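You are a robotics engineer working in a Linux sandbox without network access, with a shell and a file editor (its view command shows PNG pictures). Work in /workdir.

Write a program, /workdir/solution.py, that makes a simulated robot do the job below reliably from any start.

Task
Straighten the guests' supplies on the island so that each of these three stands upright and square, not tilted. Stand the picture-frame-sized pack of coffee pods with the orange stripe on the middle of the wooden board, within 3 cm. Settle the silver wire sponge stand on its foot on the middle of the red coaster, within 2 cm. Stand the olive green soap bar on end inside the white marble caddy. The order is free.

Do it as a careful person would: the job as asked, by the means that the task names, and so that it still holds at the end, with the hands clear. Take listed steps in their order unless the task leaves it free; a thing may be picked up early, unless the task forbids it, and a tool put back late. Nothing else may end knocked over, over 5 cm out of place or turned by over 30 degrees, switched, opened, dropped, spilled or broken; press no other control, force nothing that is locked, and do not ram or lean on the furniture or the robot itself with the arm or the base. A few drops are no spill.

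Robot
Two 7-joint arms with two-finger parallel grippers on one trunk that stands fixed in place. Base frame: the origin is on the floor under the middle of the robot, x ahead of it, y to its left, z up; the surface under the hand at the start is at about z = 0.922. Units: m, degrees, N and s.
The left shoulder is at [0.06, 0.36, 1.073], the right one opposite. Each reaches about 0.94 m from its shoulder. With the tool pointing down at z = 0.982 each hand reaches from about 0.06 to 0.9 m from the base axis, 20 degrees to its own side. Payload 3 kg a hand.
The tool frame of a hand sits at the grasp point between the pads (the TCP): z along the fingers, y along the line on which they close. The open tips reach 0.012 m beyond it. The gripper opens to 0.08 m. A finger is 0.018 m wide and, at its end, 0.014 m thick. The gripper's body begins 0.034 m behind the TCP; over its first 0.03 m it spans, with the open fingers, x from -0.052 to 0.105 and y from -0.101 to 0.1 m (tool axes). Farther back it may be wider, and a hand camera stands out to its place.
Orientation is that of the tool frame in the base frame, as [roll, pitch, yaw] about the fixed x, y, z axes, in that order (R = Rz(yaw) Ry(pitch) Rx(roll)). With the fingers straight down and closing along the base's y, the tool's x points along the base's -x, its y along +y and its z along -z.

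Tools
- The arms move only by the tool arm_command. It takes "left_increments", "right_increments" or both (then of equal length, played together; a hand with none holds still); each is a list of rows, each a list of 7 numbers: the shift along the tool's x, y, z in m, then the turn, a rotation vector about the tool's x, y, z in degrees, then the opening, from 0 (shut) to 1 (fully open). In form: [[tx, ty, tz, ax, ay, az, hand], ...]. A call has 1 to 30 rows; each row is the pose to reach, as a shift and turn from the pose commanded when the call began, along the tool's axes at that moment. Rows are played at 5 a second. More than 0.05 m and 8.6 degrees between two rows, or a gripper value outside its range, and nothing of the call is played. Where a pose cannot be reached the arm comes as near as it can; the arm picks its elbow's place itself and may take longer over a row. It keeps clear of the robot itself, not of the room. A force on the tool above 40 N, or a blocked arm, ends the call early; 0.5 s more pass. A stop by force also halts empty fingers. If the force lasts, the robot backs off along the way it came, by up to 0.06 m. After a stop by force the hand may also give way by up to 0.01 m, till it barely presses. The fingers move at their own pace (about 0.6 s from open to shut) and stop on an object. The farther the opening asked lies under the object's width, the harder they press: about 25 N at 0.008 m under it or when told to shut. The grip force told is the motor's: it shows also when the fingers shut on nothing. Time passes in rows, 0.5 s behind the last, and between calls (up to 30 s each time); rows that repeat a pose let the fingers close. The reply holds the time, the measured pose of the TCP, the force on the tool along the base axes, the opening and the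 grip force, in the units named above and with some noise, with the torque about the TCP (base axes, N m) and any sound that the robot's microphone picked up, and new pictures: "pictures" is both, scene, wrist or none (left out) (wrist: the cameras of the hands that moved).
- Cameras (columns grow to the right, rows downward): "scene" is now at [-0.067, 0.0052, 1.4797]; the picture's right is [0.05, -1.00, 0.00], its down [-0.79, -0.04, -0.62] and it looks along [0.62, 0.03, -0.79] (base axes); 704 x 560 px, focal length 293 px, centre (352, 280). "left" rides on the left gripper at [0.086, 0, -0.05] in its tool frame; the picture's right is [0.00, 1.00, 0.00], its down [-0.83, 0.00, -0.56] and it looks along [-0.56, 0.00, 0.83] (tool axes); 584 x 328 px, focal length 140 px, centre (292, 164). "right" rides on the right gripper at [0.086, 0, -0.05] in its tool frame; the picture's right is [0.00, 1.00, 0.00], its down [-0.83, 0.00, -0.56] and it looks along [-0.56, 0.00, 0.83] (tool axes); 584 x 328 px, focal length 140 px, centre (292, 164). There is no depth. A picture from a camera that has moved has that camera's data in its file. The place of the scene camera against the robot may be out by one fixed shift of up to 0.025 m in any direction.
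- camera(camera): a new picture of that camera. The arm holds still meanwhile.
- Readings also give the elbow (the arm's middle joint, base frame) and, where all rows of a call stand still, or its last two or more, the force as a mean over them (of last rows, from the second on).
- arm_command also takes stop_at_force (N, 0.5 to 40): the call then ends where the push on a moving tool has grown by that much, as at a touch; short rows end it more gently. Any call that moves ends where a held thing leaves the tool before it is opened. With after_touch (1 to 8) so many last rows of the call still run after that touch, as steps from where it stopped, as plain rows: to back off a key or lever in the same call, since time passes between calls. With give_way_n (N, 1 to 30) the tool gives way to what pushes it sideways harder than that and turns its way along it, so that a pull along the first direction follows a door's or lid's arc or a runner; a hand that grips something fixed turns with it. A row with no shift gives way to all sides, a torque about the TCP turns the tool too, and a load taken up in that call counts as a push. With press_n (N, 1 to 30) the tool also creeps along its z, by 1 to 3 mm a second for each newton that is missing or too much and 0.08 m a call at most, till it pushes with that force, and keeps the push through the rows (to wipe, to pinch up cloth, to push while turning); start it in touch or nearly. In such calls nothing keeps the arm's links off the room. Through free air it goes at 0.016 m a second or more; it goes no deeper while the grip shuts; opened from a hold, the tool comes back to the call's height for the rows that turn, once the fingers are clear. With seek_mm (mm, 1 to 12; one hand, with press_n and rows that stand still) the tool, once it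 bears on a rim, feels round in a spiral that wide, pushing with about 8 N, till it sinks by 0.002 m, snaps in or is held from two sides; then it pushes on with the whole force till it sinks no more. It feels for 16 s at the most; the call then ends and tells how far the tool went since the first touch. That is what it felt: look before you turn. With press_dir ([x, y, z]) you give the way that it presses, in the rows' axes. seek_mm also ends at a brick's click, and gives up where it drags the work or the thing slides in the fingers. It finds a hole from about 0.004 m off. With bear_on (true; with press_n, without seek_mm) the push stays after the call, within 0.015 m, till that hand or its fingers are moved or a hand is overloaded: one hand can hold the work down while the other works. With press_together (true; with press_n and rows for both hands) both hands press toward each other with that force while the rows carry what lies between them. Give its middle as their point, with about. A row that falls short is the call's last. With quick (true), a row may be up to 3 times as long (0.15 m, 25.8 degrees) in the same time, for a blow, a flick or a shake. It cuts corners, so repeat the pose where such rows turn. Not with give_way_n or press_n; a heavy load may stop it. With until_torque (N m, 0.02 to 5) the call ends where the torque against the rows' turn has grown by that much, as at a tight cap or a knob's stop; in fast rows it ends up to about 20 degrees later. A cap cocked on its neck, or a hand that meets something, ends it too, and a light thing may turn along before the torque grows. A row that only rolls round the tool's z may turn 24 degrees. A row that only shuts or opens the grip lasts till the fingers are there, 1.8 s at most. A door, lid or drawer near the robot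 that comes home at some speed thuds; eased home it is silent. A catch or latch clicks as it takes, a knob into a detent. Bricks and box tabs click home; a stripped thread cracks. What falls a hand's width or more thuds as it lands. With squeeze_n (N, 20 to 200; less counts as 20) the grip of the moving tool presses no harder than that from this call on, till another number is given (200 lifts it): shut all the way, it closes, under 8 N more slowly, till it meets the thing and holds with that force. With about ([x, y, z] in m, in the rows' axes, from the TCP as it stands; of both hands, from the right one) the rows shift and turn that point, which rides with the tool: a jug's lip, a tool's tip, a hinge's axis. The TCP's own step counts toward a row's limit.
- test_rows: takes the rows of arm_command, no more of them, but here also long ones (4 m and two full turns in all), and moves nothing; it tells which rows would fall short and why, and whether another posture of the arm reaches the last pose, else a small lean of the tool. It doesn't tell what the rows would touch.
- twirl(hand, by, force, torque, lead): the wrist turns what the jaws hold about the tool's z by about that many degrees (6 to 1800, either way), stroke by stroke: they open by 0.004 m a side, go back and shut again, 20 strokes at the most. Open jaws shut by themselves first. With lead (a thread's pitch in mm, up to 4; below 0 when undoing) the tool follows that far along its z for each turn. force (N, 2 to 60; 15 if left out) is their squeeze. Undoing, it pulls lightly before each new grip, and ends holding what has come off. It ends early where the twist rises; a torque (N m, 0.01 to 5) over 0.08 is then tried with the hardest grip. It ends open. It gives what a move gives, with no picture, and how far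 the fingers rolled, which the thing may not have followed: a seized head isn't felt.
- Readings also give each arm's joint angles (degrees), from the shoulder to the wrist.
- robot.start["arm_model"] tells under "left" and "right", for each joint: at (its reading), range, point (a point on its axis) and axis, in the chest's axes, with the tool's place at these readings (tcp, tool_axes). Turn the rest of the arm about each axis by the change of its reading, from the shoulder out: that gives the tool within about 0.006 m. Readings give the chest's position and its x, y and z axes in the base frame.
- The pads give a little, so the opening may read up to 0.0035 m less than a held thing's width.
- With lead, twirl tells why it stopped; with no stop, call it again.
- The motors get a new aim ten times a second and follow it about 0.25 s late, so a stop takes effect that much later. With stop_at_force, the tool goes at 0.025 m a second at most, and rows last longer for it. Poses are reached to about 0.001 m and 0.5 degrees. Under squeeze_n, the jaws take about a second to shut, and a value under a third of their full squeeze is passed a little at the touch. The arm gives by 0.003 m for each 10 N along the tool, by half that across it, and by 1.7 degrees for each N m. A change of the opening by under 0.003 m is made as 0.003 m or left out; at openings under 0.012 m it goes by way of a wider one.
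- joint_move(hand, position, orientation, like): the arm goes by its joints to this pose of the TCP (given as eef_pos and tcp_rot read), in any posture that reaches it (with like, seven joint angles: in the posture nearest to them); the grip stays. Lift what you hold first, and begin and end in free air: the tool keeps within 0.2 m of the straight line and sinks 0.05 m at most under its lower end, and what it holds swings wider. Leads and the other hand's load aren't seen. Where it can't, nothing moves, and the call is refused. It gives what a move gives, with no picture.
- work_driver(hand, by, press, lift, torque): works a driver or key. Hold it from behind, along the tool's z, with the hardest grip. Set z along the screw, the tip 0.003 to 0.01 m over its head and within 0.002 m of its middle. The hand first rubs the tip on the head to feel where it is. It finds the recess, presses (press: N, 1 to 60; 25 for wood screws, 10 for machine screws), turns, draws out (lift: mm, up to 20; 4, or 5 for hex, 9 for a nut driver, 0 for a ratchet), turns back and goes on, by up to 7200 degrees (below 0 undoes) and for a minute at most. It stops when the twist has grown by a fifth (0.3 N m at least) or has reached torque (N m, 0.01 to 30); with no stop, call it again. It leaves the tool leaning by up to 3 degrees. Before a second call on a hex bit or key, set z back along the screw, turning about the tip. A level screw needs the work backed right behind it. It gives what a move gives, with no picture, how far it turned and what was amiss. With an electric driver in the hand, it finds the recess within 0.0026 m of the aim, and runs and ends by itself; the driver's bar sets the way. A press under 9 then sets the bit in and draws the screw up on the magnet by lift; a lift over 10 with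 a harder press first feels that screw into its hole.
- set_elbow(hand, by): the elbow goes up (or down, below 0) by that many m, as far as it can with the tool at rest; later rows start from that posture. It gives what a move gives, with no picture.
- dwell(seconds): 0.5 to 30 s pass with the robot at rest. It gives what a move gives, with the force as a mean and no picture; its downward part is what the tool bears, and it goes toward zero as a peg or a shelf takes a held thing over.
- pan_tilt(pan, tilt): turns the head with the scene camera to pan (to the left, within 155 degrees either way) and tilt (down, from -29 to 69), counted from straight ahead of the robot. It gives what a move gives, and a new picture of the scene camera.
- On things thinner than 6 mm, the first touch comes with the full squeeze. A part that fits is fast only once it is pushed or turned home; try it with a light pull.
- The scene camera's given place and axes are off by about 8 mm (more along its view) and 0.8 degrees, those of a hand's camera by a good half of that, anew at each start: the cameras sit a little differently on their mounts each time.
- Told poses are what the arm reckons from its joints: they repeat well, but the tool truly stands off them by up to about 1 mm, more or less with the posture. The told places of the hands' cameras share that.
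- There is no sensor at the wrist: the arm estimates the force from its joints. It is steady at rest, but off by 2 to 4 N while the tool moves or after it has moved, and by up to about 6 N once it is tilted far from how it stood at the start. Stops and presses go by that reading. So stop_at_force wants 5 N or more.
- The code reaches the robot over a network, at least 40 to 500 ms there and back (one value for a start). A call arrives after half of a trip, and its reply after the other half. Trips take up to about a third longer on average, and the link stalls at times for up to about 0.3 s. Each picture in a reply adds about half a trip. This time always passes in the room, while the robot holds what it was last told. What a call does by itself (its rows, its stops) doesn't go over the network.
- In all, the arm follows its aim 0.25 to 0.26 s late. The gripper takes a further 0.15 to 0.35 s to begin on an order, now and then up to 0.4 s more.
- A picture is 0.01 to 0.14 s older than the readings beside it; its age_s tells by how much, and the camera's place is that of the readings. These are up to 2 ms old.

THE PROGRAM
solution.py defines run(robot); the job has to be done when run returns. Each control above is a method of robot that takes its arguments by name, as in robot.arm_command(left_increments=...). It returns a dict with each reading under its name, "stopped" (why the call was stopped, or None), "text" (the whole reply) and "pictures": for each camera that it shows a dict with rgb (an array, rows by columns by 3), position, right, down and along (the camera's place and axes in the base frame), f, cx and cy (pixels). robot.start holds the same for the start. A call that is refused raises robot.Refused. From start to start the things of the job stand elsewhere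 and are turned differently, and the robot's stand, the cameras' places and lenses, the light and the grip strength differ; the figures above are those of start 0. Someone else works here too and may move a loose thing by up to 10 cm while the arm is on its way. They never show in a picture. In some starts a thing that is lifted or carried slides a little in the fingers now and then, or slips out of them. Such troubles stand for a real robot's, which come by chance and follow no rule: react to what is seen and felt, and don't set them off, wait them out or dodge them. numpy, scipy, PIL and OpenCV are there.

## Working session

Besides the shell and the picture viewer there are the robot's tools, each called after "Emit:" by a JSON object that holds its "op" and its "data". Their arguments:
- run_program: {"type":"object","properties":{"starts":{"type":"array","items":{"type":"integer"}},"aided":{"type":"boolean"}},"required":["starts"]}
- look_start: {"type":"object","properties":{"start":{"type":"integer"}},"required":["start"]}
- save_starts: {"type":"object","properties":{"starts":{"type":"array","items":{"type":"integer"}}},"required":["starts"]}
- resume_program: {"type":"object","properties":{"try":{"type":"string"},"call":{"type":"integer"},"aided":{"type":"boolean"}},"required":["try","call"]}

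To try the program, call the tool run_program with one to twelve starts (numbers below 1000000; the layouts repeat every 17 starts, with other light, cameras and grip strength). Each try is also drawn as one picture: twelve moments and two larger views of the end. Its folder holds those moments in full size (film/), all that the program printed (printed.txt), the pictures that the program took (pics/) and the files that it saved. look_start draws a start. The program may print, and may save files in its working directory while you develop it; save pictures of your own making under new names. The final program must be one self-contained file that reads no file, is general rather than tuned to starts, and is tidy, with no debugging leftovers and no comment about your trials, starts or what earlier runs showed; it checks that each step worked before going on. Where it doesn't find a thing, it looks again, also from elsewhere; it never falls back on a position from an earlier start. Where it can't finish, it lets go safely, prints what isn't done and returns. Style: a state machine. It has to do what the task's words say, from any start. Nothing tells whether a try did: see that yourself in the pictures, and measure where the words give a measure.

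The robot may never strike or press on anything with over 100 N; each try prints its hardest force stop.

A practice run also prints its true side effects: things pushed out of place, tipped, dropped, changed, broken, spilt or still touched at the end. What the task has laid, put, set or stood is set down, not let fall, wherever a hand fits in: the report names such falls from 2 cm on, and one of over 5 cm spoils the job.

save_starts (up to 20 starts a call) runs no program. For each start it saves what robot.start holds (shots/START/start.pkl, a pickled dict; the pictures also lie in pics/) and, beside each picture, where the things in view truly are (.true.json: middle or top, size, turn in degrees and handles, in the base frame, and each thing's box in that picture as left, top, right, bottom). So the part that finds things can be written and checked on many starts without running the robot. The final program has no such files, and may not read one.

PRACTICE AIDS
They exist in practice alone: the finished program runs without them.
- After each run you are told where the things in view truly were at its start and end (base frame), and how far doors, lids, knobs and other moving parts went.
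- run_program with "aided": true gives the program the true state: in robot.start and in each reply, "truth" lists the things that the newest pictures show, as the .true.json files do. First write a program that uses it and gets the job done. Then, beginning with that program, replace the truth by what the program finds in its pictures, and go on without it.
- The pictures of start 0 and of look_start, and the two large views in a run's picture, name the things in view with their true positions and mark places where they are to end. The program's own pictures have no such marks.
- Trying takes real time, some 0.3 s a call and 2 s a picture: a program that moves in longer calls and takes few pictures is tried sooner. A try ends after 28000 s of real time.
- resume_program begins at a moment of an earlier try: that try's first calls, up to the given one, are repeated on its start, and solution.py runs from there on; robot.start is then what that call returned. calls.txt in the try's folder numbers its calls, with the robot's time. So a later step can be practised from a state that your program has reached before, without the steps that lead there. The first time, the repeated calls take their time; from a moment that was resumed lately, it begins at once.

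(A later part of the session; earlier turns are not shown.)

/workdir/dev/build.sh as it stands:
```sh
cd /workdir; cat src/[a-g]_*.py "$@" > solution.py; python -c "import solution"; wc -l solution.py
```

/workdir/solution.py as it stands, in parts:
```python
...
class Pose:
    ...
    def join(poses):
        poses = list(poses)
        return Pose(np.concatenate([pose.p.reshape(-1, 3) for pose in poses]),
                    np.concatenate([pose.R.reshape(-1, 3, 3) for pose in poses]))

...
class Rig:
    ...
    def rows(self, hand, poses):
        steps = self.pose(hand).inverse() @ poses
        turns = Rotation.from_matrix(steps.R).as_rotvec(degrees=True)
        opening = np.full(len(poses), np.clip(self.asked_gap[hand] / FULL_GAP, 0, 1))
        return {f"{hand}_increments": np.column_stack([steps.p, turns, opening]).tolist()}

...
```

Emit:
{"op": "run_program", "data": {"starts": [3069,3070,3071,3072,3073,3074,3075,3076]}}

```text
start 3069: the program ran to its end; ended at 276 s after 125 calls; force stops 0; side effects: none; picture: runs/032_start3069/film.png
truly, at the start (base frame, m): pack of refillable pods middle [0.363, 0.335, 1.004], turned -90.0 degrees; serving board top [0.402, -0.137, 0.944], turned -88.0 degrees; wire sponge stand middle [0.369, 0.133, 1.014], turned 139.0 degrees; silicone coaster middle [0.236, 0.231, 0.924], turned 124.0 degrees; olive soap bar middle [0.493, 0.384, 0.968], turned 122.0 degrees; marble caddy well top [0.596, 0.141, 0.929], turned -90.0 degrees; sprung end of the grey-tipped tension rod middle [0.3, 0.517, 0.93], slid to -0.0 (shut 0.0, open 0.05); marble caddy middle [0.596, 0.141, 0.985], turned -90.0 degrees; bottle stopper middle [0.579, 0.162, 0.975], turned -96.0 degrees; hand towel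 middle [0.525, 0.649, 0.933], its own corners [[0.436, 0.51, 0.925], [0.444, 0.507, 0.93], [0.451, 0.509, 0.936], [0.438, 0.525, 0.941]], 26% lying open; wooden board middle [0.402, -0.137, 0.933], turned -88.0 degrees; grey-tipped tension rod middle [0.3, 0.705, 0.93], turned -90.0 degrees; bottle stopper middle [0.61, 0.193, 0.983], turned -96.0 degrees
truly, at the end (base frame, m): pack of refillable pods middle [0.401, -0.136, 1.026], turned -88.0 degrees; serving board top [0.402, -0.137, 0.944], turned -88.0 degrees; wire sponge stand middle [0.249, 0.232, 1.019], turned -147.0 degrees; silicone coaster middle [0.236, 0.231, 0.924], turned 124.0 degrees; olive soap bar middle [0.597, 0.116, 0.975], turned -179.0 degrees; sprung end of the grey-tipped tension rod middle [0.3, 0.517, 0.93], slid to -0.0 (shut 0.0, open 0.05); wooden board middle [0.402, -0.137, 0.933], turned -88.0 degrees; white-tipped tension rod middle [0.353, -0.369, 0.885], turned 0.0 degrees; sprung end of the white-tipped tension rod middle [0.542, -0.369, 0.885], slid to -0.0 (shut 0.0, open 0.05); bottle stopper middle [0.61, 0.193, 0.983], turned -96.0 degrees; bottle stopper middle [0.579, 0.162, 0.975], turned -96.0 degrees; hand towel middle [0.525, 0.649, 0.933], its own corners [[0.436, 0.51, 0.925], [0.444, 0.507, 0.93], [0.451, 0.509, 0.936], [0.438, 0.525, 0.941]], 26% lying open; marble caddy middle [0.596, 0.141, 0.985], turned -90.0 degrees
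truly, parts that move: sprung end of the grey-tipped tension rod slides from 0 (shut) to 50 (open) mm: -0 at the start, -0 to -0 on the way, -0 at the end; sprung end of the white-tipped tension rod slides from 0 (shut) to 50 (open) mm: -0 at the start, -0 to -0 on the way, -0 at the end; left island drawer slides from 0 (shut) to 300 (open) mm: 0 at the start, 0 to 0 on the way, 0 at the end; right island drawer slides from 0 (shut) to 300 (open) mm: 0 at the start, 0 to 0 on the way, 0 at the end

start 3070: the program ran to its end; ended at 291 s after 120 calls; force stops 0; side effects: none; picture: runs/032_start3070/film.png
truly, at the start (base frame, m): pack of refillable pods middle [0.54, 0.077, 1.004], turned -90.0 degrees; serving board top [0.611, -0.271, 0.944], turned 154.0 degrees; wire sponge stand middle [0.259, -0.147, 1.014], turned 98.0 degrees; silicone coaster middle [0.436, 0.004, 0.924], turned -149.0 degrees; olive soap bar middle [0.444, 0.281, 0.968], turned 104.0 degrees; marble caddy well top [0.646, 0.041, 0.929], turned -90.0 degrees; wooden board middle [0.611, -0.271, 0.933], turned 154.0 degrees; bottle stopper middle [0.66, 0.093, 0.983], turned -96.0 degrees; bottle stopper middle [0.629, 0.062, 0.975], turned -96.0 degrees; marble caddy middle [0.646, 0.041, 0.985], turned -90.0 degrees; hand towel middle [0.789, 0.349, 0.928], its own corners [[0.701, 0.067, 0.925], [0.704, 0.067, 0.931], [0.707, 0.624, 0.931], [0.704, 0.627, 0.925]], 53% lying open; sprung end of the white-tipped tension rod middle [0.592, -0.469, 0.885], slid to -0.0 (shut 0.0, open 0.05); sprung end of the grey-tipped tension rod middle [0.35, 0.417, 0.93], slid to -0.0 (shut 0.0, open 0.05); hand towel middle [0.575, 0.549, 0.933], its own corners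 [[0.486, 0.41, 0.925], [0.494, 0.407, 0.93], [0.501, 0.409, 0.936], [0.488, 0.425, 0.941]], 26% lying open; white-tipped tension rod middle [0.403, -0.469, 0.885], turned 0.0 degrees
truly, at the end (base frame, m): pack of refillable pods middle [0.611, -0.27, 1.026], turned -117.0 degrees; serving board top [0.611, -0.271, 0.944], turned 154.0 degrees; wire sponge stand middle [0.434, -0.009, 1.019], turned 122.0 degrees; silicone coaster middle [0.436, 0.004, 0.924], turned -149.0 degrees; olive soap bar middle [0.648, 0.016, 0.975], turned -180.0 degrees; sprung end of the grey-tipped tension rod middle [0.35, 0.417, 0.93], slid to -0.0 (shut 0.0, open 0.05); wooden board middle [0.611, -0.271, 0.933], turned 154.0 degrees; hand towel middle [0.575, 0.549, 0.933], its own corners [[0.486, 0.41, 0.925], [0.494, 0.407, 0.93], [0.501, 0.409, 0.936], [0.488, 0.425, 0.941]], 26% lying open; grey-tipped tension rod middle [0.35, 0.605, 0.93], turned -90.0 degrees; white-tipped tension rod middle [0.403, -0.469, 0.885], turned 0.0 degrees; sprung end of the white-tipped tension rod middle [0.592, -0.469, 0.885], slid to -0.0 (shut 0.0, open 0.05)
truly, parts that move: sprung end of the white-tipped tension rod slides from 0 (shut) to 50 (open) mm: -0 at the start, -0 to -0 on the way, -0 at the end; sprung end of the grey-tipped tension rod slides from 0 (shut) to 50 (open) mm: -0 at the start, -0 to -0 on the way, -0 at the end; left island drawer slides from 0 (shut) to 300 (open) mm: 0 at the start, 0 to 0 on the way, 0 at the end; right island drawer slides from 0 (shut) to 300 (open) mm: 0 at the start, 0 to 0 on the way, 0 at the end

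start 3071: the program ran to its end; ended at 571 s after 241 calls; force stops 0; side effects: none; picture: runs/032_start3071/film.png
truly, at the start (base frame, m): pack of refillable pods middle [0.206, 0.1, 1.004], turned -90.0 degrees; serving board top [0.479, -0.18, 0.944], turned 11.0 degrees; wire sponge stand middle [0.223, -0.114, 1.014], turned 70.0 degrees; silicone coaster middle [0.286, 0.304, 0.924], turned 117.0 degrees; olive soap bar middle [0.347, 0.059, 0.968], turned -31.0 degrees; marble caddy well top [0.597, 0.091, 0.929], turned -90.0 degrees; wooden board middle [0.479, -0.18, 0.933], turned 11.0 degrees; bottle stopper middle [0.611, 0.143, 0.983], turned -96.0 degrees; bottle stopper middle [0.58, 0.112, 0.975], turned -96.0 degrees; marble caddy middle [0.597, 0.091, 0.985], turned -90.0 degrees; hand towel middle [0.739, 0.399, 0.928], its own corners [[0.651, 0.117, 0.925], [0.654, 0.117, 0.931], [0.657, 0.674, 0.931], [0.655, 0.676, 0.925]], 53% lying open; sprung end of the white-tipped tension rod middle [0.542, -0.419, 0.885], slid to -0.0 (shut 0.0, open 0.05); sprung end of the grey-tipped tension rod middle [0.3, 0.467, 0.93], slid to -0.0 (shut 0.0, open 0.05); hand towel middle [0.525, 0.598, 0.933], its own corners [[0.437, 0.46, 0.925], [0.444, 0.457, 0.93], [0.451, 0.459, 0.936], [0.438, 0.475, 0.941]], 26% lying open; white-tipped tension rod middle [0.353, -0.419, 0.885], turned 0.0 degrees
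truly, at the end (base frame, m): pack of refillable pods middle [0.478, -0.181, 1.026], turned -79.0 degrees; serving board top [0.479, -0.18, 0.944], turned 11.0 degrees; wire sponge stand middle [0.293, 0.318, 1.019], turned -63.0 degrees; silicone coaster middle [0.286, 0.304, 0.924], turned 117.0 degrees; olive soap bar middle [0.597, 0.065, 0.975], turned 1.0 degrees; sprung end of the grey-tipped tension rod middle [0.3, 0.467, 0.93], slid to -0.0 (shut 0.0, open 0.05); wooden board middle [0.479, -0.18, 0.933], turned 11.0 degrees; white-tipped tension rod middle [0.353, -0.419, 0.885], turned 0.0 degrees; hand towel middle [0.525, 0.598, 0.933], its own corners [[0.437, 0.46, 0.925], [0.444, 0.457, 0.93], [0.451, 0.459, 0.936], [0.438, 0.475, 0.941]], 26% lying open; sprung end of the white-tipped tension rod middle [0.542, -0.419, 0.885], slid to -0.0 (shut 0.0, open 0.05); bottle stopper middle [0.611, 0.143, 0.983], turned -96.0 degrees; grey-tipped tension rod middle [0.3, 0.655, 0.93], turned -90.0 degrees
truly, parts that move: sprung end of the white-tipped tension rod slides from 0 (shut) to 50 (open) mm: -0 at the start, -0 to -0 on the way, -0 at the end; sprung end of the grey-tipped tension rod slides from 0 (shut) to 50 (open) mm: -0 at the start, -0 to -0 on the way, -0 at the end; right island drawer slides from 0 (shut) to 300 (open) mm: 0 at the start, 0 to 0 on the way, 0 at the end; left island drawer slides from 0 (shut) to 300 (open) mm: 0 at the start, 0 to 0 on the way, 0 at the end

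start 3072: the program ran to its end; ended at 363 s after 178 calls; force stops 0; side effects: none; picture: runs/032_start3072/film.png
truly, at the start (base frame, m): pack of refillable pods middle [0.599, 0.017, 1.004], turned -90.0 degrees; serving board top [0.696, -0.263, 0.944], turned 18.0 degrees; wire sponge stand middle [0.405, 0.003, 1.014], turned 36.0 degrees; silicone coaster middle [0.383, 0.23, 0.924], turned -55.0 degrees; olive soap bar middle [0.681, 0.172, 0.968], turned 75.0 degrees; wooden board middle [0.696, -0.263, 0.933], turned 18.0 degrees; sprung end of the grey-tipped tension rod middle [0.45, 0.417, 0.93], slid to -0.0 (shut 0.0, open 0.05); marble caddy middle [0.747, 0.041, 0.985], turned -90.0 degrees; bottle stopper middle [0.73, 0.062, 0.975], turned -96.0 degrees; bottle stopper middle [0.761, 0.093, 0.983], turned -96.0 degrees; sprung end of the white-tipped tension rod middle [0.692, -0.469, 0.885], slid to -0.0 (shut 0.0, open 0.05); white-tipped tension rod middle [0.503, -0.469, 0.885], turned 0.0 degrees; right island drawer middle [0.481, -0.071, 0.784], slid to 0.0 (shut 0.0, open 0.3)
truly, at the end (base frame, m): pack of refillable pods middle [0.696, -0.261, 1.026], turned -73.0 degrees; serving board top [0.696, -0.263, 0.944], turned 18.0 degrees; wire sponge stand middle [0.395, 0.228, 1.019], turned -146.0 degrees; silicone coaster middle [0.383, 0.23, 0.924], turned -55.0 degrees; olive soap bar middle [0.747, 0.015, 0.975], turned -180.0 degrees; sprung end of the grey-tipped tension rod middle [0.45, 0.417, 0.93], slid to -0.0 (shut 0.0, open 0.05); grey-tipped tension rod middle [0.45, 0.605, 0.93], turned -90.0 degrees; white-tipped tension rod middle [0.503, -0.469, 0.885], turned 0.0 degrees; wooden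 board middle [0.696, -0.263, 0.933], turned 18.0 degrees; hand towel middle [0.675, 0.548, 0.933], its own corners [[0.587, 0.41, 0.925], [0.594, 0.407, 0.93], [0.601, 0.409, 0.936], [0.588, 0.425, 0.941]], 26% lying open
truly, parts that move: sprung end of the grey-tipped tension rod slides from 0 (shut) to 50 (open) mm: -0 at the start, -0 to -0 on the way, -0 at the end; sprung end of the white-tipped tension rod slides from 0 (shut) to 50 (open) mm: -0 at the start, -0 to -0 on the way, -0 at the end; right island drawer slides from 0 (shut) to 300 (open) mm: 0 at the start, 0 to 0 on the way, 0 at the end; left island drawer slides from 0 (shut) to 300 (open) mm: 0 at the start, 0 to 0 on the way, 0 at the end

start 3073: the program ran to its end; ended at 336 s after 150 calls; force stops 0; side effects: none; picture: runs/032_start3073/film.png
truly, at the start (base frame, m): pack of refillable pods middle [0.537, 0.114, 1.004], turned -90.0 degrees; serving board top [0.634, -0.181, 0.944], turned 157.0 degrees; wire sponge stand middle [0.265, -0.252, 1.014], turned -11.0 degrees; silicone coaster middle [0.265, 0.09, 0.924], turned -86.0 degrees; olive soap bar middle [0.311, 0.305, 0.968], turned 150.0 degrees; marble caddy well top [0.647, 0.091, 0.929], turned -90.0 degrees; wooden board middle [0.634, -0.181, 0.933], turned 157.0 degrees; bottle stopper middle [0.661, 0.143, 0.983], turned -96.0 degrees; bottle stopper middle [0.63, 0.112, 0.975], turned -96.0 degrees; marble caddy middle [0.647, 0.091, 0.985], turned -90.0 degrees; hand towel middle [0.789, 0.399, 0.928], its own corners [[0.701, 0.117, 0.925], [0.704, 0.117, 0.931], [0.707, 0.674, 0.931], [0.705, 0.676, 0.925]], 53% lying open; sprung end of the white-tipped tension rod middle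 [0.592, -0.419, 0.885], slid to -0.0 (shut 0.0, open 0.05); sprung end of the grey-tipped tension rod middle [0.35, 0.467, 0.93], slid to -0.0 (shut 0.0, open 0.05); hand towel middle [0.575, 0.598, 0.933], its own corners [[0.487, 0.46, 0.925], [0.494, 0.457, 0.93], [0.501, 0.459, 0.936], [0.488, 0.475, 0.941]], 26% lying open; white-tipped tension rod middle [0.403, -0.419, 0.885], turned 0.0 degrees
truly, at the end (base frame, m): pack of refillable pods middle [0.635, -0.179, 1.026], turned -113.0 degrees; serving board top [0.634, -0.181, 0.944], turned 157.0 degrees; wire sponge stand middle [0.256, 0.097, 1.019], turned 4.0 degrees; silicone coaster middle [0.265, 0.09, 0.924], turned -86.0 degrees; olive soap bar middle [0.647, 0.064, 0.975], turned 1.0 degrees; sprung end of the grey-tipped tension rod middle [0.35, 0.467, 0.93], slid to -0.0 (shut 0.0, open 0.05); white-tipped tension rod middle [0.403, -0.419, 0.885], turned 0.0 degrees; hand towel middle [0.575, 0.598, 0.933], its own corners [[0.487, 0.46, 0.925], [0.494, 0.457, 0.93], [0.501, 0.459, 0.936], [0.488, 0.475, 0.941]], 26% lying open; wooden board middle [0.634, -0.181, 0.933], turned 157.0 degrees; grey-tipped tension rod middle [0.35, 0.655, 0.93], turned -90.0 degrees; sprung end of the white-tipped tension rod middle [0.592, -0.419, 0.885], slid to -0.0 (shut 0.0, open 0.05)
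truly, parts that move: sprung end of the white-tipped tension rod slides from 0 (shut) to 50 (open) mm: -0 at the start, -0 to -0 on the way, -0 at the end; sprung end of the grey-tipped tension rod slides from 0 (shut) to 50 (open) mm: -0 at the start, -0 to -0 on the way, -0 at the end; left island drawer slides from 0 (shut) to 300 (open) mm: 0 at the start, 0 to 0 on the way, 0 at the end; right island drawer slides from 0 (shut) to 300 (open) mm: 0 at the start, 0 to 0 on the way, 0 at the end

start 3074: the program ran to its end; ended at 683 s after 326 calls; force stops 0; side effects: soap bar tipped; sponge stand tipped; sponge stand on the floor; picture: runs/032_start3074/film.png
truly, at the start (base frame, m): pack of refillable pods middle [0.394, 0.16, 1.004], turned -90.0 degrees; serving board top [0.527, -0.131, 0.944], turned -13.0 degrees; wire sponge stand middle [0.271, 0.166, 1.014], turned 171.0 degrees; silicone coaster middle [0.429, 0.36, 0.924], turned 86.0 degrees; olive soap bar middle [0.536, 0.121, 0.968], turned -100.0 degrees; marble caddy well top [0.647, 0.141, 0.929], turned -90.0 degrees; wooden board middle [0.527, -0.131, 0.933], turned -13.0 degrees; marble caddy middle [0.647, 0.141, 0.985], turned -90.0 degrees; bottle stopper middle [0.63, 0.162, 0.975], turned -96.0 degrees; bottle stopper middle [0.661, 0.193, 0.983], turned -96.0 degrees; sprung end of the grey-tipped tension rod middle [0.35, 0.517, 0.93], slid to -0.0 (shut 0.0, open 0.05); hand towel middle [0.575, 0.648, 0.933], its own corners [[0.487, 0.51, 0.925], [0.494, 0.507, 0.93], [0.501, 0.509, 0.936], [0.488, 0.525, 0.941]], 26% lying open
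truly, at the end (base frame, m): pack of refillable pods middle [0.526, -0.13, 1.026], turned -103.0 degrees; serving board top [0.527, -0.131, 0.944], turned -13.0 degrees; silicone coaster middle [0.429, 0.36, 0.924], turned 86.0 degrees; olive soap bar middle [0.551, 0.081, 0.936], turned 172.0 degrees; sprung end of the grey-tipped tension rod middle [0.35, 0.517, 0.93], slid to -0.0 (shut 0.0, open 0.05); white-tipped tension rod middle [0.403, -0.369, 0.885], turned 0.0 degrees; wooden board middle [0.527, -0.131, 0.933], turned -13.0 degrees; sprung end of the white-tipped tension rod middle [0.592, -0.369, 0.885], slid to -0.0 (shut 0.0, open 0.05); bottle stopper middle [0.661, 0.193, 0.983], turned -96.0 degrees; bottle stopper middle [0.63, 0.162, 0.975], turned -96.0 degrees; hand towel middle [0.575, 0.648, 0.933], its own corners [[0.487, 0.51, 0.925], [0.494, 0.507, 0.93], [0.501, 0.509, 0.936], [0.488, 0.525, 0.941]], 26% lying open
truly, parts that move: sprung end of the grey-tipped tension rod slides from 0 (shut) to 50 (open) mm: -0 at the start, -0 to -0 on the way, -0 at the end; sprung end of the white-tipped tension rod slides from 0 (shut) to 50 (open) mm: -0 at the start, -0 to -0 on the way, -0 at the end; right island drawer slides from 0 (shut) to 300 (open) mm: 0 at the start, 0 to 0 on the way, 0 at the end; left island drawer slides from 0 (shut) to 300 (open) mm: 0 at the start, 0 to 0 on the way, 0 at the end
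Not done: the soap bar does not stand at its place (caddy).
Not done: the sponge stand does not stand at its place (coaster).

start 3075: the program ran to its end; ended at 346 s after 145 calls; force stops 0; side effects: none; picture: runs/032_start3075/film.png
truly, at the start (base frame, m): pack of refillable pods middle [0.321, 0.294, 1.004], turned -90.0 degrees; serving board top [0.426, -0.109, 0.944], turned -90.0 degrees; wire sponge stand middle [0.236, -0.062, 1.014], turned -123.0 degrees; silicone coaster middle [0.385, 0.148, 0.924], turned -31.0 degrees; olive soap bar middle [0.582, 0.301, 0.968], turned 101.0 degrees; marble caddy well top [0.597, 0.141, 0.929], turned -90.0 degrees; wooden board middle [0.426, -0.109, 0.933], turned -90.0 degrees; marble caddy middle [0.597, 0.141, 0.985], turned -90.0 degrees; bottle stopper middle [0.58, 0.162, 0.975], turned -96.0 degrees; bottle stopper middle [0.611, 0.193, 0.983], turned -96.0 degrees; sprung end of the grey-tipped tension rod middle [0.3, 0.517, 0.93], slid to -0.0 (shut 0.0, open 0.05); hand towel middle [0.525, 0.648, 0.933], its own corners [[0.437, 0.51, 0.925], [0.444, 0.507, 0.93], [0.451, 0.509, 0.936], [0.438, 0.525, 0.941]], 26% lying open; hand towel middle [0.739, 0.449, 0.928], its own corners [[0.651, 0.167, 0.925], [0.654, 0.167, 0.931], [0.657, 0.724, 0.931], [0.655, 0.726, 0.925]], 53% lying open; right island drawer middle [0.331, 0.029, 0.784], slid to 0.0 (shut 0.0, open 0.3); sprung end of the white-tipped tension rod middle [0.542, -0.369, 0.885], slid to -0.0 (shut 0.0, open 0.05); grey-tipped tension rod middle [0.3, 0.705, 0.93], turned -90.0 degrees
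truly, at the end (base frame, m): pack of refillable pods middle [0.426, -0.105, 1.026], turned -90.0 degrees; serving board top [0.426, -0.109, 0.944], turned -90.0 degrees; wire sponge stand middle [0.398, 0.152, 1.019], turned -121.0 degrees; silicone coaster middle [0.385, 0.148, 0.924], turned -31.0 degrees; olive soap bar middle [0.596, 0.116, 0.975], turned 180.0 degrees; sprung end of the grey-tipped tension rod middle [0.3, 0.517, 0.93], slid to -0.0 (shut 0.0, open 0.05); white-tipped tension rod middle [0.353, -0.369, 0.885], turned 0.0 degrees; wooden board middle [0.426, -0.109, 0.933], turned -90.0 degrees; sprung end of the white-tipped tension rod middle [0.542, -0.369, 0.885], slid to -0.0 (shut 0.0, open 0.05); bottle stopper middle [0.611, 0.193, 0.983], turned -96.0 degrees; bottle stopper middle [0.58, 0.162, 0.975], turned -96.0 degrees; hand towel middle [0.525, 0.648, 0.933], its own corners [[0.437, 0.51, 0.925], [0.444, 0.507, 0.93], [0.451, 0.509, 0.936], [0.438, 0.525, 0.941]], 26% lying open; marble caddy middle [0.597, 0.141, 0.985], turned -90.0 degrees
truly, parts that move: sprung end of the grey-tipped tension rod slides from 0 (shut) to 50 (open) mm: -0 at the start, -0 to -0 on the way, -0 at the end; right island drawer slides from 0 (shut) to 300 (open) mm: 0 at the start, 0 to 0 on the way, 0 at the end; sprung end of the white-tipped tension rod slides from 0 (shut) to 50 (open) mm: -0 at the start, -0 to -0 on the way, -0 at the end; left island drawer slides from 0 (shut) to 300 (open) mm: 0 at the start, 0 to 0 on the way, 0 at the end

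start 3076: the program ran to its end; ended at 288 s after 115 calls; force stops 0; side effects: none; picture: runs/032_start3076/film.png
truly, at the start (base frame, m): pack of refillable pods middle [0.44, 0.073, 1.004], turned -90.0 degrees; serving board top [0.411, -0.236, 0.944], turned 28.0 degrees; wire sponge stand middle [0.355, 0.024, 1.014], turned 3.0 degrees; silicone coaster middle [0.244, 0.195, 0.924], turned 173.0 degrees; olive soap bar middle [0.61, 0.225, 0.968], turned -76.0 degrees; marble caddy well top [0.597, 0.041, 0.929], turned -90.0 degrees; hand towel middle [0.739, 0.349, 0.928], its own corners [[0.651, 0.067, 0.925], [0.654, 0.067, 0.931], [0.657, 0.624, 0.931], [0.655, 0.626, 0.925]], 53% lying open; bottle stopper middle [0.611, 0.093, 0.983], turned -96.0 degrees; marble caddy middle [0.597, 0.041, 0.985], turned -90.0 degrees; wooden board middle [0.411, -0.236, 0.933], turned 28.0 degrees; bottle stopper middle [0.58, 0.062, 0.975], turned -96.0 degrees; hand towel middle [0.525, 0.548, 0.933], its own corners [[0.437, 0.41, 0.925], [0.444, 0.407, 0.93], [0.451, 0.409, 0.936], [0.438, 0.425, 0.941]], 26% lying open; sprung end of the grey-tipped tension rod middle [0.3, 0.417, 0.93], slid to -0.0 (shut 0.0, open 0.05)
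truly, at the end (base frame, m): pack of refillable pods middle [0.41, -0.235, 1.026], turned -62.0 degrees; serving board top [0.411, -0.236, 0.944], turned 28.0 degrees; wire sponge stand middle [0.253, 0.204, 1.019], turned -96.0 degrees; silicone coaster middle [0.244, 0.195, 0.924], turned 173.0 degrees; olive soap bar middle [0.597, 0.012, 0.975], turned -179.0 degrees; wooden board middle [0.411, -0.236, 0.933], turned 28.0 degrees; sprung end of the grey-tipped tension rod middle [0.3, 0.417, 0.93], slid to -0.0 (shut 0.0, open 0.05); hand towel middle [0.525, 0.548, 0.933], its own corners [[0.437, 0.41, 0.925], [0.444, 0.407, 0.93], [0.451, 0.409, 0.936], [0.438, 0.425, 0.941]], 26% lying open; grey-tipped tension rod middle [0.3, 0.605, 0.93], turned -90.0 degrees; white-tipped tension rod middle [0.353, -0.469, 0.885], turned 0.0 degrees; sprung end of the white-tipped tension rod middle [0.542, -0.469, 0.885], slid to -0.0 (shut 0.0, open 0.05)
truly, parts that move: sprung end of the grey-tipped tension rod slides from 0 (shut) to 50 (open) mm: -0 at the start, -0 to -0 on the way, -0 at the end; sprung end of the white-tipped tension rod slides from 0 (shut) to 50 (open) mm: -0 at the start, -0 to -0 on the way, -0 at the end; left island drawer slides from 0 (shut) to 300 (open) mm: 0 at the start, 0 to 0 on the way, 0 at the end; right island drawer slides from 0 (shut) to 300 (open) mm: 0 at the start, 0 to 0 on the way, 0 at the end
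```

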